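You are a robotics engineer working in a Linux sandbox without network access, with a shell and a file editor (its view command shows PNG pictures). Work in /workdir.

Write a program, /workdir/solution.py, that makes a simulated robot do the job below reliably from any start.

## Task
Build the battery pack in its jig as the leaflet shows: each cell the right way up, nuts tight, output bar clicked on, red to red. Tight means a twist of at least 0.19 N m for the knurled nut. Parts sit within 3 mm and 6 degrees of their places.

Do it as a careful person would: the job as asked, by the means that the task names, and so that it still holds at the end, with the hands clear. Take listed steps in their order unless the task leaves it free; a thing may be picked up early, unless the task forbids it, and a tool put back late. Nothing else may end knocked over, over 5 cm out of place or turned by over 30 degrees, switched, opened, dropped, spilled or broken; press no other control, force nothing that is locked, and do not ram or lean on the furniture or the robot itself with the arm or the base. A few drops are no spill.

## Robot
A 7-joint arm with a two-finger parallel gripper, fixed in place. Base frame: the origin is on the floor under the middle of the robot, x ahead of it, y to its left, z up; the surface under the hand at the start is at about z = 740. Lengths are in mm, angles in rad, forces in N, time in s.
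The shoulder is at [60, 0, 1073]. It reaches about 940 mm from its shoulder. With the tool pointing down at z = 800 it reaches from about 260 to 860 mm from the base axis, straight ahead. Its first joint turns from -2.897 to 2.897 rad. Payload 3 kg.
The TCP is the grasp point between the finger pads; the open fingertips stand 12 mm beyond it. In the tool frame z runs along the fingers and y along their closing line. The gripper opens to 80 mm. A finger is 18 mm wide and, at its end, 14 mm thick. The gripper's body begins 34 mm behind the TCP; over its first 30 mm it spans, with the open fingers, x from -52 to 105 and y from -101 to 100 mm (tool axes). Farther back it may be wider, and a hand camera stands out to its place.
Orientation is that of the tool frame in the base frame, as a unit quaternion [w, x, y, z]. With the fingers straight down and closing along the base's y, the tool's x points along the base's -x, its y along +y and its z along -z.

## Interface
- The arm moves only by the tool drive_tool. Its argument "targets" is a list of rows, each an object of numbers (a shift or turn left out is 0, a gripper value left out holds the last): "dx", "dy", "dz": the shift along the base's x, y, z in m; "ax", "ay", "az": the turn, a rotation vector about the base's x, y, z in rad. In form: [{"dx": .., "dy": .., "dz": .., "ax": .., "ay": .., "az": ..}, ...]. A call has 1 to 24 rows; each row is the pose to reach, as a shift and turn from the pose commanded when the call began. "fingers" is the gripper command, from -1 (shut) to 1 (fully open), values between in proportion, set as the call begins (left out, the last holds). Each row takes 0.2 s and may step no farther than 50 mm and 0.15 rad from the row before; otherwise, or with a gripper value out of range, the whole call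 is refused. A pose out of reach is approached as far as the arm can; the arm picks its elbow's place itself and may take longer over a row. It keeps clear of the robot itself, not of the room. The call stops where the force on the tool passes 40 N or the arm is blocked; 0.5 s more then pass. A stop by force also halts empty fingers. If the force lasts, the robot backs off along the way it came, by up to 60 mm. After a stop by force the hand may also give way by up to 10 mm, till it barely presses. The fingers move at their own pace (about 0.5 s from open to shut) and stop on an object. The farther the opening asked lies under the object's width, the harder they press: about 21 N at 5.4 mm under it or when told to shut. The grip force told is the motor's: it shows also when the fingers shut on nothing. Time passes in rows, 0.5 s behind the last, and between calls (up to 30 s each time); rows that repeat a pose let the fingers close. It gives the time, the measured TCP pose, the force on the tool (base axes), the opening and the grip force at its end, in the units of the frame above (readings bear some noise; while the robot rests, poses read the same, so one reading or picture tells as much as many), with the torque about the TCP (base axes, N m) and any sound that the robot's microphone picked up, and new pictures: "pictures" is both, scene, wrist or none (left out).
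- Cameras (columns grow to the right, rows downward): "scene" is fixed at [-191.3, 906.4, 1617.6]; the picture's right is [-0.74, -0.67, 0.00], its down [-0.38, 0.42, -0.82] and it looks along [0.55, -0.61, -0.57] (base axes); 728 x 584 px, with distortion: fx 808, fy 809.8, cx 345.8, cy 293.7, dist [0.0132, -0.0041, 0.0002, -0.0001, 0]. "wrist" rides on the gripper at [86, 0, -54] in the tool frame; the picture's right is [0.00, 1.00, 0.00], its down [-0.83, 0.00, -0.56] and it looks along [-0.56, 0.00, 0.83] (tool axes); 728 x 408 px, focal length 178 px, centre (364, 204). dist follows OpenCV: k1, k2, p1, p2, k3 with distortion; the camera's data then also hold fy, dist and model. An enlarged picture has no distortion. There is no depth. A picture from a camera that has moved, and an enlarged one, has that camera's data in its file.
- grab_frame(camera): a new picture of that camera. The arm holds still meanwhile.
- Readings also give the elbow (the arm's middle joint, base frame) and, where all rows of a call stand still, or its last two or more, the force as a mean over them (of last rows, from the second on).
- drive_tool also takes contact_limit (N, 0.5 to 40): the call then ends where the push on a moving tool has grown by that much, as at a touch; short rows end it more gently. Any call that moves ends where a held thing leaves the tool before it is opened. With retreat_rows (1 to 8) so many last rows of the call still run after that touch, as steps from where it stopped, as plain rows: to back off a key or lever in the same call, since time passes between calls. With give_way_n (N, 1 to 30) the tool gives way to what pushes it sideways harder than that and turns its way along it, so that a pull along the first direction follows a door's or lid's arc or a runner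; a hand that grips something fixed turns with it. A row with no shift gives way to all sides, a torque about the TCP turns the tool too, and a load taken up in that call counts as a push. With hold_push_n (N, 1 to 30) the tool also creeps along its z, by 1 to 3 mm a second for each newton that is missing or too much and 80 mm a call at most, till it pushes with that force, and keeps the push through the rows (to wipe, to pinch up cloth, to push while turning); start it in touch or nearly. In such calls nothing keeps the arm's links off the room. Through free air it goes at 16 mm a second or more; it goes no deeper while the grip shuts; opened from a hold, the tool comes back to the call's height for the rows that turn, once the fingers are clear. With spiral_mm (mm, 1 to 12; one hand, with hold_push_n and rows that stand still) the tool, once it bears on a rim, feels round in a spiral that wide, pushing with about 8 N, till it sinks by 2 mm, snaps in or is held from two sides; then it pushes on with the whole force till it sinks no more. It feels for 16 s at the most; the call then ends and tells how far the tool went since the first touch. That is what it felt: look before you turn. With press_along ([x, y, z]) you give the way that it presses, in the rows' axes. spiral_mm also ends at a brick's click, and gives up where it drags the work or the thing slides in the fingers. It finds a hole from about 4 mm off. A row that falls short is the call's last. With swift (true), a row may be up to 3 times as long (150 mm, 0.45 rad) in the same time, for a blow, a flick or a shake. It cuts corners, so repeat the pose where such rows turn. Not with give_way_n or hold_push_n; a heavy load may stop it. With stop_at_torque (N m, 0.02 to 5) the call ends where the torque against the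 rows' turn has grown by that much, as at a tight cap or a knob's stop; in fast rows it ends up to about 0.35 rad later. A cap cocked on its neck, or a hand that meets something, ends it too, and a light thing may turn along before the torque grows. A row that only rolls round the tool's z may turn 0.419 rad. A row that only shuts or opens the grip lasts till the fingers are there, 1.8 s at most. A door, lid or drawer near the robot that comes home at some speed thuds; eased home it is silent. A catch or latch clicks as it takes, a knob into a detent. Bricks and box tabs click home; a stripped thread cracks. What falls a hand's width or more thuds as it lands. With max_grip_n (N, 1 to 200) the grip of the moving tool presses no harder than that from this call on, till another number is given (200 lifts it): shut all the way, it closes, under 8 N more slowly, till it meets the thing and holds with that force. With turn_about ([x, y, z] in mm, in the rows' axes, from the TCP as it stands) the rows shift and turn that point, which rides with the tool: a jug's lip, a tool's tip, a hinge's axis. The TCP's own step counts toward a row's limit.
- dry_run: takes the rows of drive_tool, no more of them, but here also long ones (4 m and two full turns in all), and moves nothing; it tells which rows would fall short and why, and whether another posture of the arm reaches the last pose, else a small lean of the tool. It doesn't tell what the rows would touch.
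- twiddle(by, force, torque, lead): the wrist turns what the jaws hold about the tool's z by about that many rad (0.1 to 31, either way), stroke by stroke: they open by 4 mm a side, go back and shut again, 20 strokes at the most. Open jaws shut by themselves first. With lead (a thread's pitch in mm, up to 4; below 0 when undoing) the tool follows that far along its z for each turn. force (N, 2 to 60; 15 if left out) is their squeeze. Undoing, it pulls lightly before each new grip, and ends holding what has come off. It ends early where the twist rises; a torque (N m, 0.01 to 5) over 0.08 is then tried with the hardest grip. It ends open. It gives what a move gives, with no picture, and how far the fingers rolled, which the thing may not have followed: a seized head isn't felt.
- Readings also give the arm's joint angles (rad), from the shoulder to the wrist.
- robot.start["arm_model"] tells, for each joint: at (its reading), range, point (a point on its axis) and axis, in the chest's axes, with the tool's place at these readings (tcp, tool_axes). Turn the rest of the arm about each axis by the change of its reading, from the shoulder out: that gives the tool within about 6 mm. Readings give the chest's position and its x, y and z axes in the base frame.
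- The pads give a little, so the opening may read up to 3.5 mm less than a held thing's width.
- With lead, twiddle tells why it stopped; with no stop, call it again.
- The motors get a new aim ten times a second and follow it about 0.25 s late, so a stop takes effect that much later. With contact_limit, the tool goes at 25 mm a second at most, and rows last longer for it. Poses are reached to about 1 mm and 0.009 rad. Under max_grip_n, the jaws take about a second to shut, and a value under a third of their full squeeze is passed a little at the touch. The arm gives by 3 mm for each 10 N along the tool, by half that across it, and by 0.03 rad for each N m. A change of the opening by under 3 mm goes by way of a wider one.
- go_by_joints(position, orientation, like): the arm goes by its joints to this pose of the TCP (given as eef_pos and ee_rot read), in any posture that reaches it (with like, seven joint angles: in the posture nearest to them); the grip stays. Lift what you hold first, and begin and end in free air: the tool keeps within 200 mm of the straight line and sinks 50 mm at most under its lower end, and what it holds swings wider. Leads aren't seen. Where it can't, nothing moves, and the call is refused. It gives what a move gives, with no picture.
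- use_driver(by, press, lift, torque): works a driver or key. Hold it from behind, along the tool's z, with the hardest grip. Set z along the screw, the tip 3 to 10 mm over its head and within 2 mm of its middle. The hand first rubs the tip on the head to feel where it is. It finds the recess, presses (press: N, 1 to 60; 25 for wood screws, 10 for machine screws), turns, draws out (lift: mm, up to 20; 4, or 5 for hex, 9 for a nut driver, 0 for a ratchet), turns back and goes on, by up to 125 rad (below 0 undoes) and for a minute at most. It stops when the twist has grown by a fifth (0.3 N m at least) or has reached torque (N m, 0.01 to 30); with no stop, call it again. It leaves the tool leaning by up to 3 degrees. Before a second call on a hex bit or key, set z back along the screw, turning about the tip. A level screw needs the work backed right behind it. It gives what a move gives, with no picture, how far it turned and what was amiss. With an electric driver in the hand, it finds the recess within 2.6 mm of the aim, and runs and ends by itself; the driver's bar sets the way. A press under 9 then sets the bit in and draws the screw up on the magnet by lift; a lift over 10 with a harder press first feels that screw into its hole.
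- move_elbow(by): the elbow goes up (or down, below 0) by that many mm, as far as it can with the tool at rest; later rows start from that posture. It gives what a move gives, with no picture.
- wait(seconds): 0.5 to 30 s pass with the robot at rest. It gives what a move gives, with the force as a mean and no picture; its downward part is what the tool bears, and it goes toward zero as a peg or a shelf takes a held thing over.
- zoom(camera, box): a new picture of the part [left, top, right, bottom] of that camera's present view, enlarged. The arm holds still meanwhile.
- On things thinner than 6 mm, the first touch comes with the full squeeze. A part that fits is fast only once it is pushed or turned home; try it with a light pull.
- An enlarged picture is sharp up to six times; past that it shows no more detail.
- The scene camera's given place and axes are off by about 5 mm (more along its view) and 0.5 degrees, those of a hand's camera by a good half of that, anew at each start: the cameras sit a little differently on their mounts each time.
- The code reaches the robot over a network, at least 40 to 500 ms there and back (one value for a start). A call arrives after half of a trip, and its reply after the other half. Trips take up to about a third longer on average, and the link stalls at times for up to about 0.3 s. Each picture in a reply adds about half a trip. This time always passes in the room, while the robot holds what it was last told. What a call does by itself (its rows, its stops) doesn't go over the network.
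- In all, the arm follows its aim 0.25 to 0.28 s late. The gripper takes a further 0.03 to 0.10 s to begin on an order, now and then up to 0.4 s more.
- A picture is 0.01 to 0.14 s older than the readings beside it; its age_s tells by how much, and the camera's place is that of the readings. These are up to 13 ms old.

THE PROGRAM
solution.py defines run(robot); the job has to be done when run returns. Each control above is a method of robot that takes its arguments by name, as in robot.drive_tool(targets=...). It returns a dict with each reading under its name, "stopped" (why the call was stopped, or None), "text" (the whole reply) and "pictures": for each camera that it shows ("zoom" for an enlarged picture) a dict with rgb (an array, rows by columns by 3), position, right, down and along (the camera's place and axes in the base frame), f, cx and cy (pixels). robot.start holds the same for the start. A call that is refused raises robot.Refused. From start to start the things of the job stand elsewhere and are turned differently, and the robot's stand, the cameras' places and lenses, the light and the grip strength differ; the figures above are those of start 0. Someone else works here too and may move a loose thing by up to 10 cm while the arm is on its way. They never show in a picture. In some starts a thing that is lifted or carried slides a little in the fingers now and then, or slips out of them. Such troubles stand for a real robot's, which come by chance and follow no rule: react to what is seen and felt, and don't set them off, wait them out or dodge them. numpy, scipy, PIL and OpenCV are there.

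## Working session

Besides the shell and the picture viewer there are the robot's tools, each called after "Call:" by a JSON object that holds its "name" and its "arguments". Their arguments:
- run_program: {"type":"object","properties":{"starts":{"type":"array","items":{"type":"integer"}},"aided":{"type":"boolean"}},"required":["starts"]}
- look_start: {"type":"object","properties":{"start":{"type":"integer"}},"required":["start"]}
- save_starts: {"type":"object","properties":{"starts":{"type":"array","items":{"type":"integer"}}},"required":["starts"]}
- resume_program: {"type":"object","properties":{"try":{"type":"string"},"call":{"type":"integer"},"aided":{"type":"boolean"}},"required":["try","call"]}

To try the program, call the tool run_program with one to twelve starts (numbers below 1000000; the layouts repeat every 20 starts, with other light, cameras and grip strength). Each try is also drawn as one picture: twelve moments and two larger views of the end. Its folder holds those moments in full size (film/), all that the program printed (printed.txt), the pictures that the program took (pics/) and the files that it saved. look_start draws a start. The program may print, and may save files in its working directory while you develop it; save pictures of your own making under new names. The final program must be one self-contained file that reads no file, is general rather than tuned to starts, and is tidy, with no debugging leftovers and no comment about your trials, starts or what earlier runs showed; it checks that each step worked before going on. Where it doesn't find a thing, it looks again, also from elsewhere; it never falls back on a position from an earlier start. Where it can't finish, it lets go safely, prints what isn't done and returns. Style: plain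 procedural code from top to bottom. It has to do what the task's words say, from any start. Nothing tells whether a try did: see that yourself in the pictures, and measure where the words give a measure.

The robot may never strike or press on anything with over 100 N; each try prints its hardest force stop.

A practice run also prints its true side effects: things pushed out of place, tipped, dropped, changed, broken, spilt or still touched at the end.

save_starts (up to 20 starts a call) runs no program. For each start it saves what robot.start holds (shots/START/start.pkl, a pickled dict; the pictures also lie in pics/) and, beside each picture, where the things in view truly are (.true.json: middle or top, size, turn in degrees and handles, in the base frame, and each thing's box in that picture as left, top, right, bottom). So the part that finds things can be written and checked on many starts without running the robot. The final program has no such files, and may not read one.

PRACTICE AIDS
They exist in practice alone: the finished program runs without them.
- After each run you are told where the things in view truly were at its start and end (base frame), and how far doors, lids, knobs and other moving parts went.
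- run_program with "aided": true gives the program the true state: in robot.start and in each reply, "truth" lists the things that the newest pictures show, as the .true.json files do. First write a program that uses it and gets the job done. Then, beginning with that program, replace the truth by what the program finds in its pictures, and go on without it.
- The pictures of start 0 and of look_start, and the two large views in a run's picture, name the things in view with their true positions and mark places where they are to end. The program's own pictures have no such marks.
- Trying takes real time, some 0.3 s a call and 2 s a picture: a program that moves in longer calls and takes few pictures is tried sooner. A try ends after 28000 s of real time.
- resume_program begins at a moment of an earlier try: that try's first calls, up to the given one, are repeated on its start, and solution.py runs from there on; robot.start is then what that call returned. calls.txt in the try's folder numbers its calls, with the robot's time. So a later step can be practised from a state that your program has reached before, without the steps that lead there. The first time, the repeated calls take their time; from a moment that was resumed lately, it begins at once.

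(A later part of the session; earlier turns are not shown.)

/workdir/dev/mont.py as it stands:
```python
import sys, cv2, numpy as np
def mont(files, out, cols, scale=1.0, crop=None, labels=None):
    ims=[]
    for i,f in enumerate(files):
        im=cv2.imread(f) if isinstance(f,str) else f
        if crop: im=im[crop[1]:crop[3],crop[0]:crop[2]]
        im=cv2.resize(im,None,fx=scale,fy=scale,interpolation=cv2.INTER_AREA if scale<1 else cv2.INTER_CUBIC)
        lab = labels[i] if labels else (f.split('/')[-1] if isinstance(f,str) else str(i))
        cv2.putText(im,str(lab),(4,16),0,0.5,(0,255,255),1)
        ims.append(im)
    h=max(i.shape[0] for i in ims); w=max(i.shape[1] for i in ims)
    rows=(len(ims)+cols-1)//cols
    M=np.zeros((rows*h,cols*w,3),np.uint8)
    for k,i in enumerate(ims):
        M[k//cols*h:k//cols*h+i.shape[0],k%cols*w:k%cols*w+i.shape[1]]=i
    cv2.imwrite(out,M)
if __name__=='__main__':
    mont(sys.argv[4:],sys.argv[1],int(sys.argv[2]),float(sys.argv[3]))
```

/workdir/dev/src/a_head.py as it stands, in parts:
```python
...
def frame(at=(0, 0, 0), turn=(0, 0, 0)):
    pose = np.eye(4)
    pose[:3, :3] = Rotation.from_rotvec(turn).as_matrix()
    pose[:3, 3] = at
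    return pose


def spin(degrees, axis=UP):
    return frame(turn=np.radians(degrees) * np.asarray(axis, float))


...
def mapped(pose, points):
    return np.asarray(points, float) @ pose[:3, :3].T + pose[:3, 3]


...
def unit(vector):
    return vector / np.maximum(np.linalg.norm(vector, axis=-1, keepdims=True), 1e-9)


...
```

Call:
{"name": "run_program", "arguments": {"starts": [11,12,13,14,15,16,17,18,19], "aided": true}}

```text
start 11: the program ran to its end; ended at 50 s after 41 calls; force stops 0; side effects: none; picture: runs/016_start11/film.png
truly, at the start (base frame, mm): lithium cell middle [461.0, 415.0, 775.0], turned 67.0 degrees; lithium cell middle [638.0, 424.0, 780.0], turned -88.0 degrees; lithium cell middle [580.0, 469.0, 780.0], turned -88.0 degrees; lithium cell middle [634.0, 518.0, 780.0], turned -88.0 degrees; lithium cell middle [521.0, 277.0, 775.0], turned 89.0 degrees; lithium cell middle [636.0, 471.0, 780.0], turned -88.0 degrees; lithium cell middle [582.0, 422.0, 780.0], turned -88.0 degrees; lithium cell middle [640.0, 377.0, 780.0], turned -88.0 degrees; upper holder middle [802.0, 480.0, 749.0], turned -8.0 degrees; red bus bar middle [486.0, -210.0, 759.0], turned -38.0 degrees; blue bus bar middle [443.0, -4.0, 757.0], turned 7.0 degrees; black bus bar middle [507.0, -87.0, 759.0], turned -114.0 degrees; pack lid middle [641.0, -126.0, 756.0], turned -91.0 degrees; knurled nut middle [570.0, -175.0, 753.0], turned -91.0 degrees; knurled nut middle [565.0, -261.0, 751.0], turned 70.0 degrees; output bar middle [752.0, 87.0, 755.0], turned 20.0 degrees
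truly, at the end (base frame, mm): lithium cell middle [461.0, 415.0, 775.0], turned 67.0 degrees; lithium cell middle [638.0, 424.0, 780.0], turned -88.0 degrees; lithium cell middle [580.0, 469.0, 780.0], turned -88.0 degrees; lithium cell middle [634.0, 518.0, 780.0], turned -88.0 degrees; lithium cell middle [521.0, 277.0, 775.0], turned 89.0 degrees; lithium cell middle [636.0, 471.0, 780.0], turned -88.0 degrees; lithium cell middle [582.0, 422.0, 780.0], turned -88.0 degrees; lithium cell middle [640.0, 377.0, 780.0], turned -88.0 degrees; upper holder middle [802.0, 480.0, 749.0], turned -8.0 degrees; red bus bar middle [486.0, -210.0, 759.0], turned -38.0 degrees; blue bus bar middle [443.0, -4.0, 757.0], turned 7.0 degrees; black bus bar middle [507.0, -87.0, 759.0], turned -114.0 degrees; pack lid middle [641.0, -126.0, 756.0], turned -91.0 degrees; knurled nut middle [570.0, -175.0, 753.0], turned -91.0 degrees; knurled nut middle [565.0, -261.0, 751.0], turned 70.0 degrees; output bar middle [752.0, 87.0, 755.0], turned 20.0 degrees
q0 [1.093, -0.316, -0.141, 2.367, -0.049, 1.087, 0.983]
gbj 3.5 [-0.421, 0.426, -0.021, 1.424, 0.007, 1.503, -0.003] None
[-0.419, 0.426, -0.019, 1.421, 0.007, 1.506, -0.002]
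[-0.035, 0.431, 0.22, 1.428, -0.08, 1.503, 0.045]
[0.354, 0.457, 0.445, 1.422, -0.18, 1.513, 0.112]
qend [-0.422, 0.162, -0.054, 2.096, 0.01, 0.89, -0.003] 48.7

start 12: the program ran to its end; ended at 45 s after 41 calls; force stops 0; side effects: none; picture: runs/016_start12/film.png
truly, at the start (base frame, mm): lithium cell middle [454.0, 456.0, 775.0], turned 100.0 degrees; lithium cell middle [648.0, 401.0, 780.0], turned -90.0 degrees; lithium cell middle [592.0, 448.0, 780.0], turned -90.0 degrees; lithium cell middle [648.0, 495.0, 780.0], turned -90.0 degrees; lithium cell middle [509.0, 301.0, 775.0], turned -105.0 degrees; lithium cell middle [772.0, 453.0, 775.0], turned -164.0 degrees; lithium cell middle [592.0, 401.0, 780.0], turned -90.0 degrees; lithium cell middle [648.0, 354.0, 780.0], turned -90.0 degrees; upper holder middle [761.0, 241.0, 749.0], turned 98.0 degrees; red bus bar middle [612.0, -192.0, 759.0], turned 163.0 degrees; blue bus bar middle [462.0, 43.0, 753.0], turned 178.0 degrees; black bus bar middle [564.0, -79.0, 757.0], turned -103.0 degrees; pack lid middle [761.0, -92.0, 756.0], turned -94.0 degrees; knurled nut middle [687.0, -137.0, 753.0], turned -94.0 degrees; knurled nut middle [634.0, -299.0, 747.0], turned -120.0 degrees; output bar middle [695.0, -35.0, 760.0], turned -94.0 degrees
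truly, at the end (base frame, mm): lithium cell middle [454.0, 456.0, 775.0], turned 100.0 degrees; lithium cell middle [648.0, 401.0, 780.0], turned -90.0 degrees; lithium cell middle [592.0, 448.0, 780.0], turned -90.0 degrees; lithium cell middle [648.0, 495.0, 780.0], turned -90.0 degrees; lithium cell middle [509.0, 301.0, 775.0], turned -105.0 degrees; lithium cell middle [772.0, 453.0, 775.0], turned -164.0 degrees; lithium cell middle [592.0, 401.0, 780.0], turned -90.0 degrees; lithium cell middle [648.0, 354.0, 780.0], turned -90.0 degrees; upper holder middle [761.0, 241.0, 749.0], turned 98.0 degrees; red bus bar middle [612.0, -192.0, 759.0], turned 163.0 degrees; blue bus bar middle [462.0, 43.0, 753.0], turned 178.0 degrees; black bus bar middle [564.0, -79.0, 757.0], turned -103.0 degrees; pack lid middle [761.0, -92.0, 756.0], turned -94.0 degrees; knurled nut middle [687.0, -137.0, 753.0], turned -94.0 degrees; knurled nut middle [634.0, -299.0, 747.0], turned -120.0 degrees; output bar middle [695.0, -35.0, 760.0], turned -94.0 degrees
q0 [0.278, -0.215, 0.012, 2.466, 0.003, 0.89, 0.288]
gbj 2.5 [-0.41, 0.422, -0.033, 1.429, 0.016, 1.497, -0.01] None
[-0.41, 0.421, -0.035, 1.428, 0.014, 1.499, -0.01]
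[-0.019, 0.431, 0.204, 1.426, -0.084, 1.508, 0.054]
[0.328, 0.464, 0.476, 1.417, -0.194, 1.522, 0.112]
qend [-0.421, 0.372, -0.066, 1.787, 0.028, 0.984, -0.016] 44.6

start 13: the program ran to its end; ended at 37 s after 41 calls; force stops 0; side effects: none; picture: runs/016_start13/film.png
truly, at the start (base frame, mm): lithium cell middle [577.0, 402.0, 775.0], turned 139.0 degrees; lithium cell middle [755.0, 233.0, 775.0], turned -117.0 degrees; lithium cell middle [642.0, 399.0, 780.0], turned -90.0 degrees; lithium cell middle [698.0, 446.0, 780.0], turned -90.0 degrees; lithium cell middle [566.0, 251.0, 775.0], turned 156.0 degrees; lithium cell middle [698.0, 399.0, 780.0], turned -90.0 degrees; lithium cell middle [642.0, 352.0, 780.0], turned -90.0 degrees; lithium cell middle [698.0, 305.0, 780.0], turned -90.0 degrees; upper holder middle [675.0, 562.0, 749.0], turned -172.0 degrees; red bus bar middle [465.0, -267.0, 753.0], turned 37.0 degrees; blue bus bar middle [461.0, 9.0, 753.0], turned -147.0 degrees; black bus bar middle [678.0, -140.0, 759.0], turned -17.0 degrees; pack lid middle [817.0, -165.0, 756.0], turned -93.0 degrees; knurled nut middle [745.0, -212.0, 753.0], turned -93.0 degrees; knurled nut middle [700.0, -295.0, 751.0], turned -145.0 degrees; output bar middle [750.0, -109.0, 760.0], turned -93.0 degrees
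truly, at the end (base frame, mm): lithium cell middle [577.0, 402.0, 775.0], turned 139.0 degrees; lithium cell middle [755.0, 233.0, 775.0], turned -117.0 degrees; lithium cell middle [642.0, 399.0, 780.0], turned -90.0 degrees; lithium cell middle [698.0, 446.0, 780.0], turned -90.0 degrees; lithium cell middle [566.0, 251.0, 775.0], turned 156.0 degrees; lithium cell middle [698.0, 399.0, 780.0], turned -90.0 degrees; lithium cell middle [642.0, 352.0, 780.0], turned -90.0 degrees; lithium cell middle [698.0, 305.0, 780.0], turned -90.0 degrees; upper holder middle [675.0, 562.0, 749.0], turned -172.0 degrees; red bus bar middle [465.0, -267.0, 753.0], turned 37.0 degrees; blue bus bar middle [461.0, 9.0, 753.0], turned -147.0 degrees; black bus bar middle [678.0, -140.0, 759.0], turned -17.0 degrees; pack lid middle [817.0, -165.0, 756.0], turned -93.0 degrees; knurled nut middle [745.0, -212.0, 753.0], turned -93.0 degrees; knurled nut middle [700.0, -295.0, 751.0], turned -145.0 degrees; output bar middle [750.0, -109.0, 760.0], turned -93.0 degrees
q0 [0.742, -0.267, 0.009, 2.489, 0.003, 0.918, 0.749]
gbj 2.7 [-0.426, 0.422, -0.016, 1.429, 0.012, 1.497, -0.005] None
[-0.422, 0.428, -0.017, 1.419, 0.005, 1.508, -0.002]
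[-0.035, 0.431, 0.223, 1.426, -0.086, 1.503, 0.049]
[0.349, 0.456, 0.449, 1.428, -0.176, 1.508, 0.11]
qend [-0.48, -0.063, -0.103, 2.388, -0.005, 0.82, 0.007] 36.7

start 14: the program ran to its end; ended at 49 s after 41 calls; force stops 0; side effects: none; picture: runs/016_start14/film.png
truly, at the start (base frame, mm): lithium cell middle [383.0, 363.0, 775.0], turned 99.0 degrees; lithium cell middle [588.0, 275.0, 780.0], turned -94.0 degrees; lithium cell middle [536.0, 326.0, 780.0], turned -94.0 degrees; lithium cell middle [595.0, 368.0, 780.0], turned -94.0 degrees; lithium cell middle [438.0, 214.0, 775.0], turned 122.0 degrees; lithium cell middle [591.0, 322.0, 780.0], turned -94.0 degrees; lithium cell middle [532.0, 279.0, 780.0], turned -94.0 degrees; lithium cell middle [584.0, 228.0, 780.0], turned -94.0 degrees; upper holder middle [702.0, 279.0, 749.0], turned 108.0 degrees; red bus bar middle [341.0, -248.0, 753.0], turned 88.0 degrees; blue bus bar middle [416.0, -103.0, 753.0], turned 136.0 degrees; black bus bar middle [528.0, -166.0, 759.0], turned -7.0 degrees; pack lid middle [699.0, -187.0, 756.0], turned -88.0 degrees; knurled nut middle [630.0, -239.0, 753.0], turned -88.0 degrees; knurled nut middle [675.0, -395.0, 747.0], turned 34.0 degrees; output bar middle [593.0, -94.0, 760.0], turned -4.0 degrees
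truly, at the end (base frame, mm): lithium cell middle [383.0, 363.0, 775.0], turned 99.0 degrees; lithium cell middle [588.0, 275.0, 780.0], turned -94.0 degrees; lithium cell middle [536.0, 326.0, 780.0], turned -94.0 degrees; lithium cell middle [595.0, 368.0, 780.0], turned -94.0 degrees; lithium cell middle [438.0, 214.0, 775.0], turned 122.0 degrees; lithium cell middle [591.0, 322.0, 780.0], turned -94.0 degrees; lithium cell middle [532.0, 279.0, 780.0], turned -94.0 degrees; lithium cell middle [584.0, 228.0, 780.0], turned -94.0 degrees; upper holder middle [702.0, 279.0, 749.0], turned 108.0 degrees; red bus bar middle [341.0, -248.0, 753.0], turned 88.0 degrees; blue bus bar middle [416.0, -103.0, 753.0], turned 136.0 degrees; black bus bar middle [528.0, -166.0, 759.0], turned -7.0 degrees; pack lid middle [699.0, -187.0, 756.0], turned -88.0 degrees; knurled nut middle [630.0, -239.0, 753.0], turned -88.0 degrees; knurled nut middle [675.0, -395.0, 747.0], turned 34.0 degrees; output bar middle [593.0, -94.0, 760.0], turned -4.0 degrees
q0 [0.251, -0.515, -0.934, 2.559, -0.499, 0.969, -0.314]
gbj 2.7 [-0.424, 0.422, -0.016, 1.428, 0.002, 1.501, -0.003] None
[-0.426, 0.422, -0.016, 1.428, 0.009, 1.503, -0.009]
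[-0.037, 0.438, 0.223, 1.415, -0.082, 1.504, 0.056]
[0.349, 0.452, 0.449, 1.431, -0.18, 1.513, 0.108]
qend [-0.583, -0.412, -0.154, 2.738, -0.077, 0.81, 0.052] 48.2

start 15: the program ran to its end; ended at 38 s after 41 calls; force stops 0; side effects: none; picture: runs/016_start15/film.png
truly, at the start (base frame, mm): lithium cell middle [445.0, 471.0, 775.0], turned -149.0 degrees; lithium cell middle [595.0, 389.0, 780.0], turned -87.0 degrees; lithium cell middle [536.0, 433.0, 780.0], turned -87.0 degrees; lithium cell middle [590.0, 483.0, 780.0], turned -87.0 degrees; lithium cell middle [541.0, 339.0, 780.0], turned -87.0 degrees; lithium cell middle [592.0, 436.0, 780.0], turned -87.0 degrees; lithium cell middle [539.0, 386.0, 780.0], turned -87.0 degrees; lithium cell middle [597.0, 342.0, 780.0], turned -87.0 degrees; upper holder middle [736.0, 474.0, 749.0], turned -114.0 degrees; red bus bar middle [411.0, -106.0, 753.0], turned 175.0 degrees; blue bus bar middle [534.0, 10.0, 757.0], turned 37.0 degrees; black bus bar middle [440.0, 45.0, 753.0], turned -105.0 degrees; pack lid middle [745.0, -95.0, 756.0], turned -90.0 degrees; knurled nut middle [620.0, -106.0, 753.0], turned 175.0 degrees; knurled nut middle [698.0, -283.0, 747.0], turned -170.0 degrees; output bar middle [675.0, -42.0, 760.0], turned -90.0 degrees
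truly, at the end (base frame, mm): lithium cell middle [445.0, 471.0, 775.0], turned -149.0 degrees; lithium cell middle [595.0, 389.0, 780.0], turned -87.0 degrees; lithium cell middle [536.0, 433.0, 780.0], turned -87.0 degrees; lithium cell middle [590.0, 483.0, 780.0], turned -87.0 degrees; lithium cell middle [541.0, 339.0, 780.0], turned -87.0 degrees; lithium cell middle [592.0, 436.0, 780.0], turned -87.0 degrees; lithium cell middle [539.0, 386.0, 780.0], turned -87.0 degrees; lithium cell middle [597.0, 342.0, 780.0], turned -87.0 degrees; upper holder middle [736.0, 474.0, 749.0], turned -114.0 degrees; blue bus bar middle [534.0, 10.0, 757.0], turned 37.0 degrees; black bus bar middle [440.0, 45.0, 753.0], turned -105.0 degrees; pack lid middle [745.0, -95.0, 756.0], turned -90.0 degrees; knurled nut middle [620.0, -106.0, 753.0], turned 175.0 degrees; knurled nut middle [698.0, -283.0, 747.0], turned -170.0 degrees; output bar middle [675.0, -42.0, 760.0], turned -90.0 degrees; pack board middle [675.0, -100.0, 747.0], turned -90.0 degrees
q0 [0.236, -0.599, 0.012, 2.616, 0.007, 1.124, 0.243]
gbj 2.7 [-0.414, 0.428, -0.03, 1.421, 0.01, 1.508, -0.005] None
[-0.415, 0.417, -0.028, 1.435, 0.014, 1.492, -0.016]
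[-0.023, 0.44, 0.209, 1.414, -0.084, 1.513, 0.054]
[0.316, 0.457, 0.485, 1.435, -0.19, 1.503, 0.117]
qend [-0.389, 0.532, -0.03, 1.543, 0.014, 1.063, -0.01] 37.9

start 16: the program ran to its end; ended at 40 s after 41 calls; force stops 0; side effects: none; picture: runs/016_start16/film.png
truly, at the start (base frame, mm): lithium cell middle [518.0, 564.0, 775.0], turned -112.0 degrees; lithium cell middle [576.0, 349.0, 780.0], turned -83.0 degrees; lithium cell middle [514.0, 389.0, 780.0], turned -83.0 degrees; lithium cell middle [564.0, 442.0, 780.0], turned -83.0 degrees; lithium cell middle [416.0, 226.0, 775.0], turned -139.0 degrees; lithium cell middle [570.0, 396.0, 780.0], turned -83.0 degrees; lithium cell middle [520.0, 342.0, 780.0], turned -83.0 degrees; lithium cell middle [582.0, 303.0, 780.0], turned -83.0 degrees; upper holder middle [711.0, 271.0, 749.0], turned -69.0 degrees; red bus bar middle [488.0, -275.0, 758.0], turned 108.0 degrees; blue bus bar middle [476.0, -86.0, 758.0], turned -162.0 degrees; black bus bar middle [537.0, -154.0, 759.0], turned -86.0 degrees; pack lid middle [674.0, -145.0, 756.0], turned -86.0 degrees; knurled nut middle [572.0, -206.0, 753.0], turned 137.0 degrees; knurled nut middle [602.0, -364.0, 747.0], turned 32.0 degrees; output bar middle [600.0, -97.0, 760.0], turned -86.0 degrees
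truly, at the end (base frame, mm): lithium cell middle [518.0, 564.0, 775.0], turned -112.0 degrees; lithium cell middle [576.0, 349.0, 780.0], turned -83.0 degrees; lithium cell middle [514.0, 389.0, 780.0], turned -83.0 degrees; lithium cell middle [564.0, 442.0, 780.0], turned -83.0 degrees; lithium cell middle [416.0, 226.0, 775.0], turned -139.0 degrees; lithium cell middle [570.0, 396.0, 780.0], turned -83.0 degrees; lithium cell middle [520.0, 342.0, 780.0], turned -83.0 degrees; lithium cell middle [582.0, 303.0, 780.0], turned -83.0 degrees; upper holder middle [711.0, 271.0, 749.0], turned -69.0 degrees; red bus bar middle [488.0, -275.0, 758.0], turned 108.0 degrees; blue bus bar middle [476.0, -86.0, 758.0], turned -162.0 degrees; black bus bar middle [537.0, -154.0, 759.0], turned -86.0 degrees; pack lid middle [674.0, -145.0, 756.0], turned -86.0 degrees; knurled nut middle [572.0, -206.0, 753.0], turned 137.0 degrees; knurled nut middle [602.0, -364.0, 747.0], turned 32.0 degrees; output bar middle [600.0, -97.0, 760.0], turned -86.0 degrees
q0 [0.478, -0.353, 0.03, 2.431, 0.012, 1.063, 0.501]
gbj 3.1 [-0.421, 0.422, -0.017, 1.428, 0.003, 1.501, -0.005] None
[-0.422, 0.426, -0.019, 1.422, 0.005, 1.503, -0.002]
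[-0.035, 0.431, 0.222, 1.426, -0.082, 1.504, 0.051]
[0.347, 0.456, 0.447, 1.431, -0.176, 1.504, 0.105]
qend [-0.529, 0.398, -0.07, 1.752, 0.037, 0.99, -0.016] 39.7

start 17: the program ran to its end; ended at 40 s after 41 calls; force stops 0; side effects: none; picture: runs/016_start17/film.png
truly, at the start (base frame, mm): lithium cell middle [691.0, 619.0, 775.0], turned 2.0 degrees; lithium cell middle [800.0, 444.0, 775.0], turned -33.0 degrees; lithium cell middle [592.0, 498.0, 780.0], turned -90.0 degrees; lithium cell middle [648.0, 545.0, 780.0], turned -90.0 degrees; lithium cell middle [462.0, 217.0, 775.0], turned 80.0 degrees; lithium cell middle [731.0, 476.0, 775.0], turned 97.0 degrees; lithium cell middle [592.0, 451.0, 780.0], turned -90.0 degrees; lithium cell middle [648.0, 404.0, 780.0], turned -90.0 degrees; upper holder middle [767.0, 235.0, 749.0], turned -93.0 degrees; red bus bar middle [642.0, -118.0, 759.0], turned 173.0 degrees; blue bus bar middle [497.0, 59.0, 753.0], turned -42.0 degrees; black bus bar middle [439.0, -99.0, 753.0], turned -168.0 degrees; pack lid middle [759.0, -63.0, 756.0], turned -85.0 degrees; knurled nut middle [693.0, -119.0, 753.0], turned -85.0 degrees; knurled nut middle [666.0, -206.0, 751.0], turned -105.0 degrees; output bar middle [685.0, -16.0, 760.0], turned -85.0 degrees
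truly, at the end (base frame, mm): lithium cell middle [691.0, 619.0, 775.0], turned 2.0 degrees; lithium cell middle [800.0, 444.0, 775.0], turned -33.0 degrees; lithium cell middle [592.0, 498.0, 780.0], turned -90.0 degrees; lithium cell middle [648.0, 545.0, 780.0], turned -90.0 degrees; lithium cell middle [462.0, 217.0, 775.0], turned 80.0 degrees; lithium cell middle [731.0, 476.0, 775.0], turned 97.0 degrees; lithium cell middle [592.0, 451.0, 780.0], turned -90.0 degrees; lithium cell middle [648.0, 404.0, 780.0], turned -90.0 degrees; upper holder middle [767.0, 235.0, 749.0], turned -93.0 degrees; red bus bar middle [642.0, -118.0, 759.0], turned 173.0 degrees; blue bus bar middle [497.0, 59.0, 753.0], turned -42.0 degrees; black bus bar middle [439.0, -99.0, 753.0], turned -168.0 degrees; pack lid middle [759.0, -63.0, 756.0], turned -85.0 degrees; knurled nut middle [693.0, -119.0, 753.0], turned -85.0 degrees; knurled nut middle [666.0, -206.0, 751.0], turned -105.0 degrees; output bar middle [685.0, -16.0, 760.0], turned -85.0 degrees
q0 [0.775, -0.227, 0.019, 2.513, 0.005, 0.853, 0.791]
gbj 3.5 [-0.422, 0.422, -0.014, 1.428, 0.002, 1.503, 0.0] None
[-0.428, 0.426, -0.014, 1.421, 0.01, 1.504, -0.007]
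[-0.035, 0.435, 0.223, 1.419, -0.087, 1.51, 0.052]
[0.347, 0.454, 0.45, 1.436, -0.178, 1.499, 0.11]
qend [-0.354, 0.36, 0.03, 1.812, -0.014, 0.97, 0.0] 39.7

start 18: the program ran to its end; ended at 53 s after 41 calls; force stops 0; side effects: none; picture: runs/016_start18/film.png
truly, at the start (base frame, mm): lithium cell middle [726.0, 400.0, 775.0], turned -98.0 degrees; lithium cell middle [661.0, 234.0, 780.0], turned -105.0 degrees; lithium cell middle [619.0, 294.0, 780.0], turned -105.0 degrees; lithium cell middle [686.0, 325.0, 780.0], turned -105.0 degrees; lithium cell middle [473.0, 48.0, 775.0], turned -77.0 degrees; lithium cell middle [673.0, 279.0, 780.0], turned -105.0 degrees; lithium cell middle [607.0, 248.0, 780.0], turned -105.0 degrees; lithium cell middle [649.0, 188.0, 780.0], turned -105.0 degrees; upper holder middle [745.0, 30.0, 749.0], turned 82.0 degrees; red bus bar middle [520.0, -412.0, 753.0], turned -25.0 degrees; blue bus bar middle [513.0, -115.0, 757.0], turned -34.0 degrees; black bus bar middle [582.0, -235.0, 759.0], turned -91.0 degrees; pack lid middle [719.0, -237.0, 756.0], turned -91.0 degrees; knurled nut middle [616.0, -304.0, 753.0], turned 55.0 degrees; knurled nut middle [719.0, -438.0, 747.0], turned 8.0 degrees; output bar middle [649.0, -183.0, 760.0], turned -91.0 degrees
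truly, at the end (base frame, mm): lithium cell middle [726.0, 400.0, 775.0], turned -98.0 degrees; lithium cell middle [661.0, 234.0, 780.0], turned -105.0 degrees; lithium cell middle [619.0, 294.0, 780.0], turned -105.0 degrees; lithium cell middle [686.0, 325.0, 780.0], turned -105.0 degrees; lithium cell middle [473.0, 48.0, 775.0], turned -77.0 degrees; lithium cell middle [673.0, 279.0, 780.0], turned -105.0 degrees; lithium cell middle [607.0, 248.0, 780.0], turned -105.0 degrees; lithium cell middle [649.0, 188.0, 780.0], turned -105.0 degrees; upper holder middle [745.0, 30.0, 749.0], turned 82.0 degrees; red bus bar middle [520.0, -412.0, 753.0], turned -25.0 degrees; blue bus bar middle [513.0, -115.0, 757.0], turned -34.0 degrees; black bus bar middle [582.0, -235.0, 759.0], turned -91.0 degrees; pack lid middle [719.0, -237.0, 756.0], turned -91.0 degrees; knurled nut middle [616.0, -304.0, 753.0], turned 55.0 degrees; knurled nut middle [719.0, -438.0, 747.0], turned 8.0 degrees; output bar middle [649.0, -183.0, 760.0], turned -91.0 degrees
q0 [-0.319, -0.52, -0.024, 2.602, -0.014, 1.061, -0.333]
gbj 2.9 [-0.422, 0.421, -0.017, 1.429, 0.007, 1.496, -0.003] None
[-0.422, 0.428, -0.017, 1.419, 0.005, 1.508, -0.003]
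[-0.037, 0.426, 0.222, 1.436, -0.08, 1.496, 0.049]
[0.353, 0.461, 0.447, 1.419, -0.182, 1.513, 0.106]
qend [-0.592, 0.293, -0.148, 1.908, 0.054, 0.939, -0.03] 51.5

start 19: the program ran to its end; ended at 63 s after 41 calls; force stops 0; side effects: none; picture: runs/016_start19/film.png
truly, at the start (base frame, mm): lithium cell middle [399.0, 324.0, 775.0], turned -91.0 degrees; lithium cell middle [714.0, 284.0, 775.0], turned 62.0 degrees; lithium cell middle [592.0, 349.0, 780.0], turned -90.0 degrees; lithium cell middle [648.0, 396.0, 780.0], turned -90.0 degrees; lithium cell middle [519.0, 191.0, 775.0], turned 136.0 degrees; lithium cell middle [648.0, 349.0, 780.0], turned -90.0 degrees; lithium cell middle [592.0, 302.0, 780.0], turned -90.0 degrees; lithium cell middle [648.0, 255.0, 780.0], turned -90.0 degrees; upper holder middle [734.0, 156.0, 749.0], turned -94.0 degrees; red bus bar middle [533.0, -386.0, 753.0], turned -9.0 degrees; blue bus bar middle [443.0, -13.0, 753.0], turned -119.0 degrees; black bus bar middle [473.0, -134.0, 753.0], turned -92.0 degrees; pack lid middle [757.0, -190.0, 756.0], turned -89.0 degrees; knurled nut middle [680.0, -256.0, 753.0], turned 103.0 degrees; knurled nut middle [674.0, -371.0, 747.0], turned -13.0 degrees; output bar middle [671.0, -119.0, 760.0], turned -111.0 degrees
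truly, at the end (base frame, mm): lithium cell middle [399.0, 324.0, 775.0], turned -91.0 degrees; lithium cell middle [714.0, 284.0, 775.0], turned 62.0 degrees; lithium cell middle [592.0, 349.0, 780.0], turned -90.0 degrees; lithium cell middle [648.0, 396.0, 780.0], turned -90.0 degrees; lithium cell middle [519.0, 191.0, 775.0], turned 136.0 degrees; lithium cell middle [648.0, 349.0, 780.0], turned -90.0 degrees; lithium cell middle [592.0, 302.0, 780.0], turned -90.0 degrees; lithium cell middle [648.0, 255.0, 780.0], turned -90.0 degrees; upper holder middle [734.0, 156.0, 749.0], turned -94.0 degrees; red bus bar middle [533.0, -386.0, 753.0], turned -9.0 degrees; blue bus bar middle [443.0, -13.0, 753.0], turned -119.0 degrees; black bus bar middle [473.0, -134.0, 753.0], turned -92.0 degrees; pack lid middle [757.0, -190.0, 756.0], turned -89.0 degrees; knurled nut middle [680.0, -256.0, 753.0], turned 103.0 degrees; knurled nut middle [674.0, -371.0, 747.0], turned -13.0 degrees; output bar middle [671.0, -119.0, 760.0], turned -111.0 degrees
q0 [0.599, -0.262, -1.042, 2.25, -0.262, 1.042, -0.293]
gbj 2.6 [-0.428, 0.426, -0.01, 1.422, 0.003, 1.504, 0.002] None
[-0.428, 0.422, -0.01, 1.428, 0.002, 1.501, -0.01]
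[-0.038, 0.428, 0.227, 1.433, -0.086, 1.499, 0.058]
[0.346, 0.457, 0.452, 1.422, -0.176, 1.515, 0.103]
qend [-0.546, 0.276, -0.147, 1.941, 0.052, 0.929, -0.035] 61.2
```

```bash
cd /workdir; mkdir -p dev/data; for d in runs/01[456]_start*; do s=${d##*start}; cp $d/data.pkl dev/data/$s.pkl; done; du -sh dev/data runs
cat > dev/ld.py <<'E'
import pickle,cv2,numpy as np
def load(s):
    data,things=pickle.load(open(f'/workdir/dev/data/{s}.pkl','rb'))
    for c in data:
        c['rgb']=cv2.imdecode(c['rgb'],1)
        for k in ('position','right','down','along'): c[k]=np.array(c[k],float)
    return data,things
E
python3 - <<'E'
import sys; sys.path.insert(0,'dev')
from ld import *; from mont import mont
np.set_printoptions(precision=2,suppress=True,linewidth=200)
ims=[]
from scipy.spatial.transform import Rotation as Rot
for s in range(20):
    data,things=load(s)
    ims.append(data[1]['rgb'][:,:,::-1].copy())
    ex=[t for t in things if t['name'] in('leaflet','pack board','cell stand','cell holder')]
    if ex: print(s,[{k:v for k,v in t.items() if k!='box'} for t in ex])
    if s<3:
        M=np.array([np.r_[c['tool'][:3,:3].T@(c['position']-c['tool'][:3,3]),1000*c['tool'][:3,:3].T@c['along']] for c in data]);print(M.mean(0),M.std(0))
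mont(ims,'dev/m1.png',4,0.55)
E
```

```text
158M	dev/data
605M	runs
[  85.61   -0.16  -54.11 -562.96   -0.69  826.48] [0.35 0.42 0.15 0.9  0.91 0.61]
[  86.8     0.16  -54.11 -562.31   -0.99  826.94] [0.24 0.26 0.16 0.9  0.94 0.6 ]
[  85.79   -0.1   -54.1  -563.39   -0.11  826.19] [0.15 0.27 0.26 1.02 0.73 0.69]
17 [{'name': 'cell stand', 'centre': [620.0, 475.0, 749.0], 'size': [185.0, 100.0, 19.0], 'yaw': -90.0, 'tilt': 0, 'foot_top_z': [740.0, 759.0]}, {'name': 'leaflet', 'centre': [928.0, 239.0, 873.0], 'size': [420.0, 193.0, 265.0], 'yaw': -90.0, 'tilt': 0, 'foot_top_z': [740.0, 1005.0]}, {'name': 'cell holder', 'centre': [620.0, 220.0, 796.0], 'size': [192.0, 72.0, 99.0], 'yaw': -90.0, 'tilt': 0, 'foot_top_z': [746.0, 845.0]}, {'name': 'pack board', 'centre': [690.0, -74.0, 747.0], 'size': [250.0, 220.0, 14.0], 'yaw': -85.0, 'tilt': 0, 'foot_top_z': [740.0, 754.0]}]
```

View /workdir/dev/m1.png

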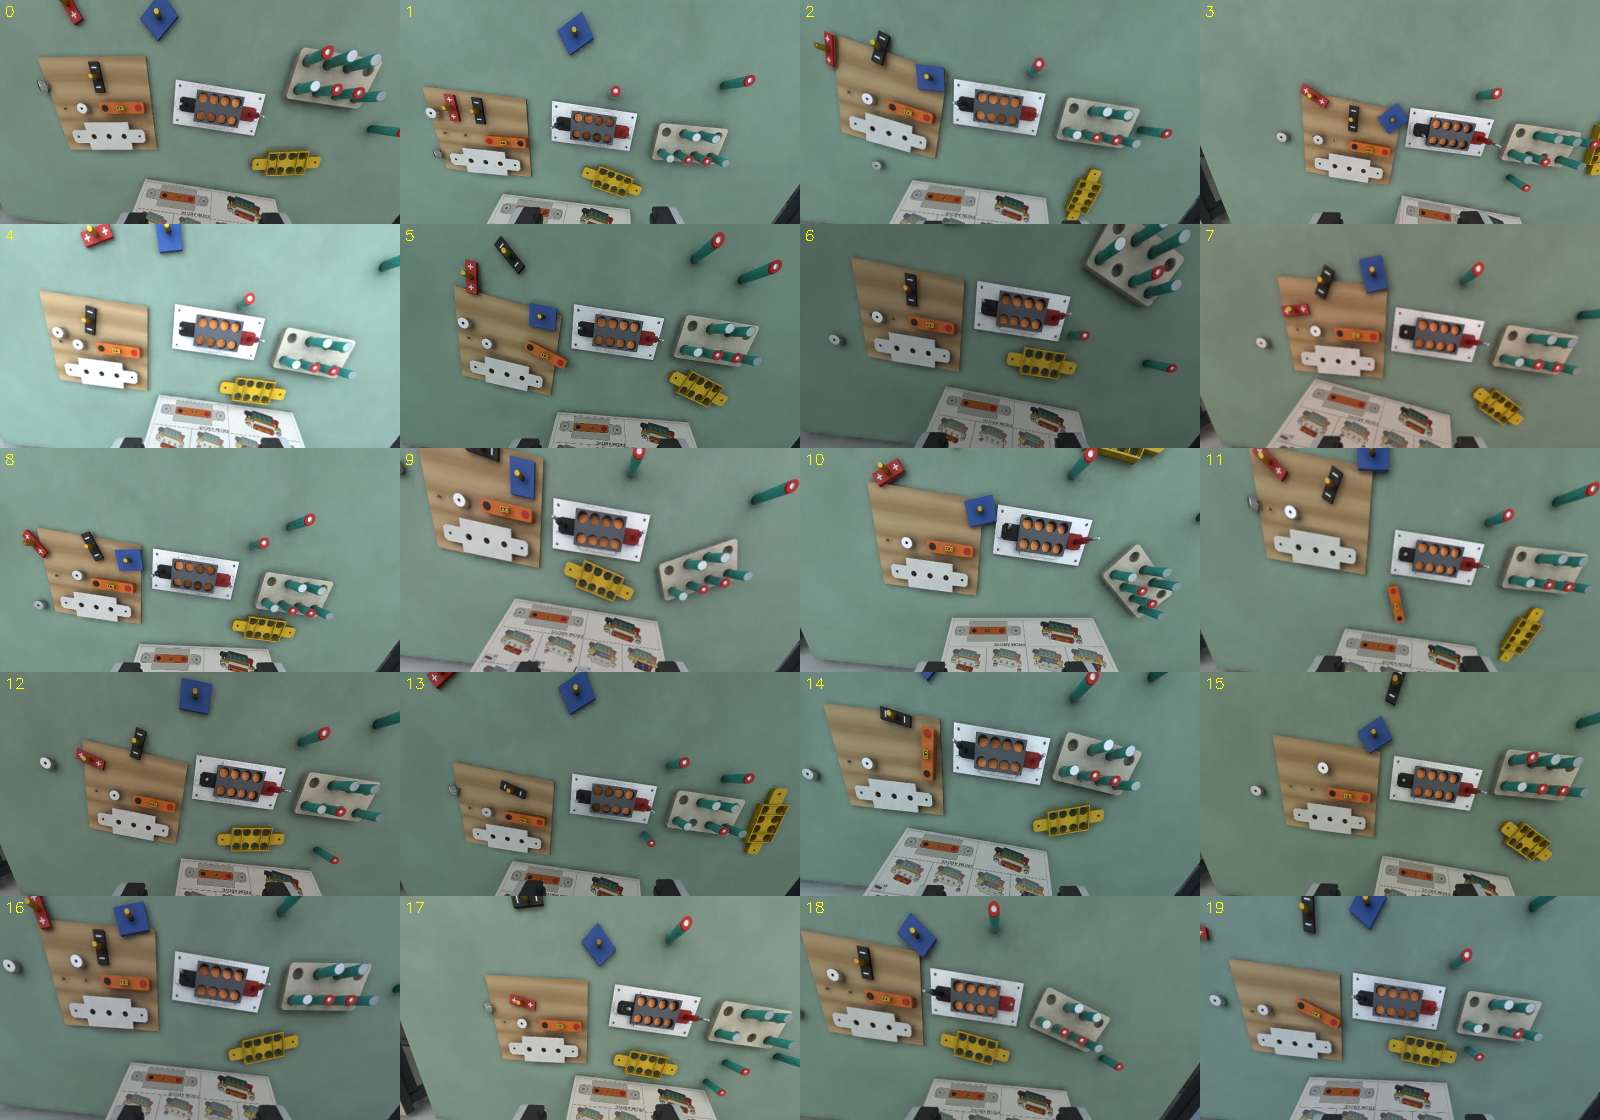

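```bash
cd /workdir; cat > dev/src/b_models.py <<'E'

# ---------------------------------------------------------------- shapes of the things

def rectangle(half_x, half_y, x=0.0, y=0.0):
    return [(x - half_x, y - half_y), (x + half_x, y - half_y),
            (x + half_x, y + half_y), (x - half_x, y + half_y)]


def circle(r, x=0.0, y=0.0):
    around = np.radians(np.arange(0, 360, 22.5))
    return np.c_[x + r * np.cos(around), y + r * np.sin(around)]


def hull(corners, colour=None):
    corners = np.asarray(corners, float)
    planes = np.unique(ConvexHull(corners).equations.round(6), axis=0)
    return {"planes": planes, "corners": corners, "colour": colour}


def block(outline, bottom, top, colour=None):
    return hull([(*corner, z) for corner in outline for z in (bottom, top)], colour)


def mark(outline, z, colour=None):
    return block(outline, z - 0.1, z + 0.1, colour)


def line(start, end, count):
    """Edge samples: rows of a point and the edge's direction there."""
    start, end = np.array(start, float), np.array(end, float)
    shares = np.linspace(0, 1, count + 2)[1:-1, None]
    return np.c_[start + (end - start) * shares, np.tile(unit(end - start), (count, 1))]


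def loop(outline, z, pitch):
    sides = zip(outline, [*outline[1:], outline[0]])
    return np.vstack([line((*a, z), (*b, z), max(2, int(np.hypot(*np.subtract(b, a)) / pitch)))
                      for a, b in sides])


def ring(r, z, x=0.0, y=0.0, count=24):
    around = (np.arange(count) + 0.5) * 2 * np.pi / count
    cos, sin = np.cos(around), np.sin(around)
    return np.c_[x + r * cos, y + r * sin, np.full(count, z), -sin, cos, 0 * sin]


def crossing(solid, origins, directions, shrink=0.0):
    """Where each ray enters and leaves a convex solid; it misses if it leaves first."""
    normals, offsets = solid["planes"][:, :3], solid["planes"][:, 3]
    rate = np.broadcast_to(directions @ normals.T, (len(origins), len(normals)))
    reach = -(origins @ normals.T + offsets + shrink) / np.where(abs(rate) < 1e-9, 1e-9, rate)
    entering = rate <= -1e-9
    return np.where(entering, reach, -np.inf).max(1), np.where(entering, np.inf, reach).min(1)


def hidden(points, eye, solids, shrink=0.5):
    covered = np.zeros(len(points), bool)
    for solid in solids:
        enter, leave = crossing(solid, points, eye - points, shrink)
        covered |= np.maximum(enter, 0) < np.minimum(leave, 1)
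    return covered


def surface(solids, pitch):
    """Points spread over the solids' faces, for judging clearances."""
    clouds = []
    for solid in solids:
        corners = solid["corners"]
        for a, b, c in corners[ConvexHull(corners).simplices]:
            steps = int(max(np.linalg.norm([b - a, c - a, c - b], axis=1)) / pitch * 1.5) + 1
            u, v = np.mgrid[:steps + 1, :steps + 1].reshape(2, -1, 1) / steps
            clouds.append((a + u * (b - a) + v * (c - a))[(u + v)[:, 0] < 1.001])
    cloud = np.vstack([solid["corners"] for solid in solids] + clouds)
    return cloud[np.unique(np.round(cloud / pitch * 1.5), axis=0, return_index=True)[1]]


def shape(solids, edges, rods=(), repeat=180, pitch=4):
    """rods are upright cylinders (x, y, r, bottom, top); the shape repeats every `repeat` degrees."""
    corners = np.vstack([solid["corners"] for solid in solids])
    middle = (corners.min(0) + corners.max(0)) / 2
    return {"solids": solids, "edges": np.vstack(edges), "rods": rods, "repeat": repeat,
            "corners": corners, "middle": middle, "cloud": surface(solids, pitch), "looks": {},
            "span": np.linalg.norm(corners - middle, axis=1).max(), "height": corners[:, 2].max()}


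HOLES = [(x, y) for x in (40.5, 13.5, -13.5, -40.5) for y in (21, -21)]
STUDS = (-82, 82)
PINS = (-40.5, 0, 40.5)
EARS = [(96, -11), (96, 11), (90, 17), (-90, 17), (-96, 11), (-96, -11), (-90, -17), (90, -17)]
HALF_PLATE = [(57, -36), (57, -17), (90, -17), (96, -11), (96, 11), (90, 17), (57, 17), (57, 36)]
PLATE = HALF_PLATE + [(-x, -y) for x, y in HALF_PLATE]


def jig_shape():
    solids = [block(rectangle(111, 51), 0, 5, "white"), block(rectangle(57, 36), 5, 27, "slate")]
    solids += [mark(circle(12, x, y), 27) for x, y in HOLES]
    for x, colour in zip(STUDS, ("black", "red")):
        solids += [block(rectangle(19.5, 17, np.sign(x) * 76.5), 5, 15, colour),
                   block(circle(7, x), 15, 66, colour), block(circle(3, x), 66, 105.4)]
    edges = [loop(rectangle(57, 36), 27, 6)] + [ring(12, 27, x, y) for x, y in HOLES]
    rods = [(x, 0, 3, 72, 100) for x in STUDS] + [(x, 0, 6.9, 30, 62) for x in STUDS]
    return shape(solids, edges, rods, repeat=360)


def cell_shape(plus_up):
    if plus_up:
        solids = [block(circle(10.5), 0, 65, "teal"), block(circle(10.5), 65, 69.5, "red"),
                  block(circle(4.8), 69.5, 70, "metal")]
        edges = [ring(10.0, 69.5, count=36), ring(4.8, 69.5)]
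    else:
        solids = [block(circle(10.5), 0, 70, "teal"), mark(circle(8.8), 70, "metal")]
        edges = [ring(10.0, 70, count=36), ring(8.8, 70, count=36)]
    return shape(solids, edges, [(0, 0, 10.45, 16, 42), (0, 0, 10.45, 42, 65)], repeat=0, pitch=3)


def holder_shape():
    solids = [block(rectangle(57, 36), 0, 13, "yellow"), block(EARS, 0, 13, "yellow")]
    solids += [block(rectangle(55, 1.25, 0, y), 13, 18, "yellow") for y in (-34.15, 34.15)]
    solids += [block(rectangle(1, 34, x), 13, 18, "yellow") for x in (-54, -27, 27, 54)]
    solids += [mark(circle(11, x, y), 13, "not yellow") for x, y in HOLES]
    edges = [loop(PLATE, 0, 7), loop(PLATE, 13, 7), loop(rectangle(53.1, 32.9), 18, 7)]
    edges += [line((x, -32, 18), (x, 32, 18), 9) for x in (-28, -26, 26, 28)]
    edges += [ring(11, 13, x, y, 14) for x, y in HOLES] + [ring(3.3, 13, x, 0, 12) for x in STUDS]
    return shape(solids, edges, pitch=3)


def bar_shape(colour):
    half = 25 if colour == "blue" else 11.8
    solids = [block(rectangle(half, 31.85), 0, 6, colour), block(circle(5.9), 6, 27, "brass")]
    edges = [loop(rectangle(half, 31.85), z, 2.5) for z in (0, 6)] + [ring(4.5, 27, count=16)]
    for y in (-20, 20) * (colour != "blue"):
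        solids += [mark(rectangle(5.5, 5.5 if colour == "red" else 1.5, 0, y), 6)]
    return shape(solids, edges, [(0, 0, 5.9, 9, 24)], pitch=3)


def lid_shape():
    solids = [block(rectangle(57, 36), 0, 5, "white"), block(EARS, 0, 5, "white")]
    solids += [mark(circle(7, x), 5, "not white") for x in PINS]
    edges = [loop(PLATE, z, 5) for z in (0, 5)]
    edges += [ring(7, 5, x) for x in PINS] + [ring(3.3, 5, x, 0, 12) for x in STUDS]
    return shape(solids, edges, pitch=3)


def nut_shape():
    solids = [block(circle(12.4), 4, 15, "metal"), block(circle(7), 0, 4), mark(circle(3.35), 15)]
    edges = [ring(11.8, 15, count=40), ring(3.35, 15, count=24), ring(12.4, 4, count=24)]
    return shape(solids, edges, [(0, 0, 12.5, 5, 14)], repeat=0, pitch=3)


def output_shape():
    solids = [block(rectangle(54, 13), 0, 21, "orange"), block(rectangle(8.5, 4.75), 21, 29, "yellow"),
              block(circle(8, 40.5), 21, 22.3, "red"), block(circle(8, -40.5), 21, 22.3, "black")]
    edges = [line((-48, y, z), (48, y, z), 20) for y in (-13, 13) for z in (0, 21)]
    edges += [line((x, -7, z), (x, 7, z), 6) for x in (-54, 54) for z in (0, 21)]
    edges += [ring(8, 22.3, x) for x in (-40.5, 40.5)] + [loop(rectangle(8.5, 4.75), 28.5, 2)]
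    return shape(solids, edges, repeat=360, pitch=3)


def rack_shape():
    holes = [(x, y) for x in (-70.5, -23.5, 23.5, 70.5) for y in (-28, 28)]
    solids = [block(rectangle(92.5, 50), 0, 19, "beige")] + [mark(circle(13, x, y), 19) for x, y in holes]
    edges = [line((-82, y, 19), (82, y, 19), 24) for y in (-50, 50)]
    edges += [line((x, -40, 19), (x, 40, 19), 12) for x in (-92.5, 92.5)]
    return shape(solids, edges, pitch=5)


def board_shape():
    return shape([block(rectangle(125, 110), 0, 6, "wood")], [loop(rectangle(125, 110), 6, 8)], pitch=6)


def leaflet_shape():
    sheet = hull([(x, y, z) for x, z in ((0, 0), (150, 265), (193, 0)) for y in (-210, 210)], "white")
    edges = [line((0, -210, 1), (0, 210, 1), 40)] + [line((0, y, 1), (100, y, 177), 20) for y in (-210, 210)]
    return shape([sheet], edges, repeat=360, pitch=12)


SHAPES = {"leaflet": leaflet_shape(), "jig": jig_shape(), "rack": rack_shape(), "board": board_shape(),
          "lid": lid_shape(), "upper holder": holder_shape(), "output bar": output_shape(),
          "blue bus bar": bar_shape("blue"), "red bus bar": bar_shape("red"),
          "black bus bar": bar_shape("black"), "plus cell": cell_shape(True),
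          "minus cell": cell_shape(False), "nut": nut_shape()}

E
cat > dev/tr.py <<'E'
import sys; sys.path.insert(0,'/workdir/dev')
import glob,numpy as np,cv2
from ld import load
from mont import mont
np.set_printoptions(precision=2,suppress=True,linewidth=200)
def src(upto='z'):
    return '\n'.join(open(f).read() for f in sorted(glob.glob('/workdir/dev/src/*.py')) if f.split('/')[-1][0]<=upto)
NAME={'upper holder':'upper holder','pack lid':'lid','knurled nut':'nut','cell stand':'rack','pack board':'board','cell holder':'jig'}
def kind_of(t):
    if t['name']=='lithium cell': return 'plus cell' if t['tilt']<90 else 'minus cell'
    return NAME.get(t['name'],t['name'])
E
python3 - <<'E'
import sys,time; sys.path.insert(0,'dev')
from tr import *
t=time.time();exec(src('b'));print(time.time()-t,{k:len(v['cloud']) for k,v in SHAPES.items()})
from collections import defaultdict
acc=defaultdict(list)
def px(c,P):
    d=P-c['position'];z=d@c['along'];return np.c_[c['cx']+c['f']*(d@c['right'])/z,c['cy']+c['f']*(d@c['down'])/z]
spots={'upper holder':[('yellow',(70,0,13)),('yellow',(-70,0,13)),('yellow',(0,0,13))],'lid':[('white',(20,20,5)),('white',(-20,-20,5))],'output bar':[('orange',(20,0,21)),('orange',(-20,0,21)),('reddot',(40.5,0,22)),('blackdot',(-40.5,0,22))],
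'red bus bar':[('red',(7,28,6)),('red',(-7,-28,6)),('brass',(0,0,27))],'blue bus bar':[('blue',(15,22,6)),('blue',(-15,-22,6)),('brass',(0,0,27))],'black bus bar':[('black',(0,27,6)),('black',(0,-27,6))],
'plus cell':[('redcap',(7.5,0,69)),('redcap',(-7.5,0,69)),('button',(0,0,70)),('teal',(0,0,30))],'minus cell':[('disc',(0,0,70))],'nut':[('nut',(7,0,15)),('nut',(-7,0,15))]}
for s in range(20):
    data,things=load(s)
    tb=np.array([np.median(c['rgb'].reshape(-1,3),0) for c in data[:3]]);g=np.median(tb,0)
    if s%4==0: print(s,tb.ravel(),[int(np.median(c['rgb'][...,1])) for c in data[3::2]])
    def add(n,c,P):
        u,v=px(c,np.array(P,float).reshape(1,3))[0]
        if 0<u<727 and 0<v<400: acc[n].append(c['rgb'][int(v),int(u)]/g*[105,132,115])
    for t in things:
        k=kind_of(t)
        if k not in spots or 3<t['tilt']<170: continue
        T=frame([*t['centre'][:2],t['foot_top_z'][0]])@spin(t['yaw'])
        for c in data:
            if c['tag'].startswith('close') and t['name'] in c['tag'] and np.linalg.norm(px(c,T[None,:3,3])[0]-[364,204])<120:
                for n,p in spots[k]:
                    q=np.array(p,float)
                    if n=='reddot' or n=='blackdot': q[0]*=-1
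                    if n=='teal':
                        for c2 in data[:3]:
                            e=T[:3,3]-c2['position']
                            if np.hypot(*e[:2])>150 and t['foot_top_z'][0]<742: add(n,c2,mapped(T,q))
                    else: add(n,c,mapped(T,q))
        if k=='lid':
            for p in((-100,-30,-8),(100,-30,-8),(0,42,-8),(80,30,-8)): add('wood',data[1],mapped(T,p))
    cs=[t['centre'] for t in things if t['name']=='lithium cell' and t['tilt']>90]
    for c in data[3:7:2]: add('beige',c,[*np.mean(cs,0)[:2],759])
    for c in data[:3]:
        for _ in range(30):
            p=c['rgb'][np.random.randint(100,300),np.random.randint(200,500)]/g*[105,132,115]
            if abs(p/p.sum()-np.array([105,132,115])/352).max()<0.02: acc['table'].append(p)
for n,v in acc.items():
    v=np.array(v,np.float32);h=cv2.cvtColor(v[None],cv2.COLOR_RGB2HSV)[0]
    if n.startswith('red'): h[:,0]=(h[:,0]+180)%360-180
    q=np.percentile(h,[3,15,50,85,97],axis=0);print(f'{n:9}',len(v),np.median(v,0).round(),'H',q[:,0].round(),'S',q[:,1],'V',q[:,2].round())
E
```

```text
0.6831710338592529 {'leaflet': 6099, 'jig': 10835, 'rack': 4394, 'board': 7418, 'lid': 6135, 'upper holder': 10122, 'output bar': 2893, 'blue bus bar': 2159, 'red bus bar': 1311, 'black bus bar': 1311, 'plus cell': 1624, 'minus cell': 1578, 'nut': 628}
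0 [123. 144. 132. 113. 135. 123. 103. 122. 112.] [122, 123, 135, 116, 133, 139, 127, 126, 132, 133, 134]
4 [167. 201. 193. 160. 196. 187. 159. 194. 186.] [206, 181, 201, 196, 190, 203, 178, 204, 193, 179, 211]
8 [106. 129. 120. 124. 152. 140. 112. 134. 126.] [135, 140, 132, 129, 137, 151, 143, 141, 144, 142, 139]
12 [101. 117. 105. 100. 118. 106. 115. 134. 122.] [113, 122, 122, 119, 119, 121, 123, 139, 136, 124, 123]
16 [109. 129. 120.  99. 119. 110. 105. 126. 119.] [109, 106, 113, 109, 123, 109, 117, 124, 120, 125, 119]
redcap    84 [145.  41.  37.] H [  2.   2.   3.   5. 107.] S [0.06 0.42 0.75 0.78 0.82] V [107. 119. 145. 156. 170.]
button    42 [118. 125. 123.] H [ 36. 158. 167. 175. 183.] S [0.07 0.08 0.09 0.1  0.44] V [109. 113. 128. 168. 190.]
teal      31 [31. 93. 80.] H [167. 167. 168. 169. 170.] S [0.63 0.64 0.67 0.7  0.71] V [ 73.  84.  93.  98. 106.]
yellow    60 [159. 141.  36.] H [49. 50. 51. 52. 53.] S [0.72 0.74 0.78 0.79 0.81] V [144. 152. 159. 172. 174.]
red       30 [137.  46.  42.] H [2. 2. 3. 3. 4.] S [0.67 0.69 0.7  0.73 0.75] V [118. 127. 137. 146. 164.]
brass     30 [147. 123.  38.] H [45. 46. 47. 48. 51.] S [0.7  0.72 0.73 0.75 0.76] V [105. 121. 147. 158. 173.]
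blue      30 [ 39.  70. 126.] H [216. 218. 218. 219. 219.] S [0.65 0.66 0.68 0.7  0.7 ] V [115. 117. 126. 131. 137.]
black     36 [34. 36. 36.] H [116. 139. 158. 180. 193.] S [0.05 0.05 0.09 0.1  0.12] V [33. 34. 37. 39. 41.]
white     40 [165. 177. 168.] H [122. 125. 133. 140. 152.] S [0.05 0.06 0.07 0.08 0.1 ] V [157. 168. 177. 186. 191.]
wood      80 [130. 118.  87.] H [ 38.  40.  44. 141. 147.] S [0.07 0.19 0.35 0.39 0.41] V [ 87. 102. 131. 144. 186.]
nut       70 [140. 151. 147.] H [143. 148. 156. 165. 169.] S [0.06 0.07 0.08 0.09 0.12] V [130. 140. 151. 164. 194.]
orange    40 [156.  86.  31.] H [24. 25. 25. 26. 27.] S [0.77 0.79 0.8  0.81 0.82] V [138. 148. 156. 172. 176.]
reddot    20 [137.  38.  34.] H [2. 2. 3. 3. 4.] S [0.74 0.75 0.76 0.77 0.78] V [120. 129. 137. 152. 153.]
blackdot  20 [33. 37. 35.] H [101. 139. 156. 162. 173.] S [0.05 0.07 0.09 0.1  0.11] V [29. 32. 37. 39. 40.]
beige     39 [120. 127. 110.] H [ 74.  79.  83.  94. 170.] S [0.12 0.13 0.13 0.15 0.66] V [111. 119. 127. 147. 156.]
table     1176 [102. 131. 114.] H [139. 142. 144. 147. 149.] S [0.2  0.21 0.22 0.23 0.24] V [ 94. 119. 131. 139. 148.]
disc      18 [136. 149. 146.] H [150. 156. 161. 176. 180.] S [0.07 0.08 0.09 0.1  0.11] V [130. 137. 149. 172. 187.]
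```

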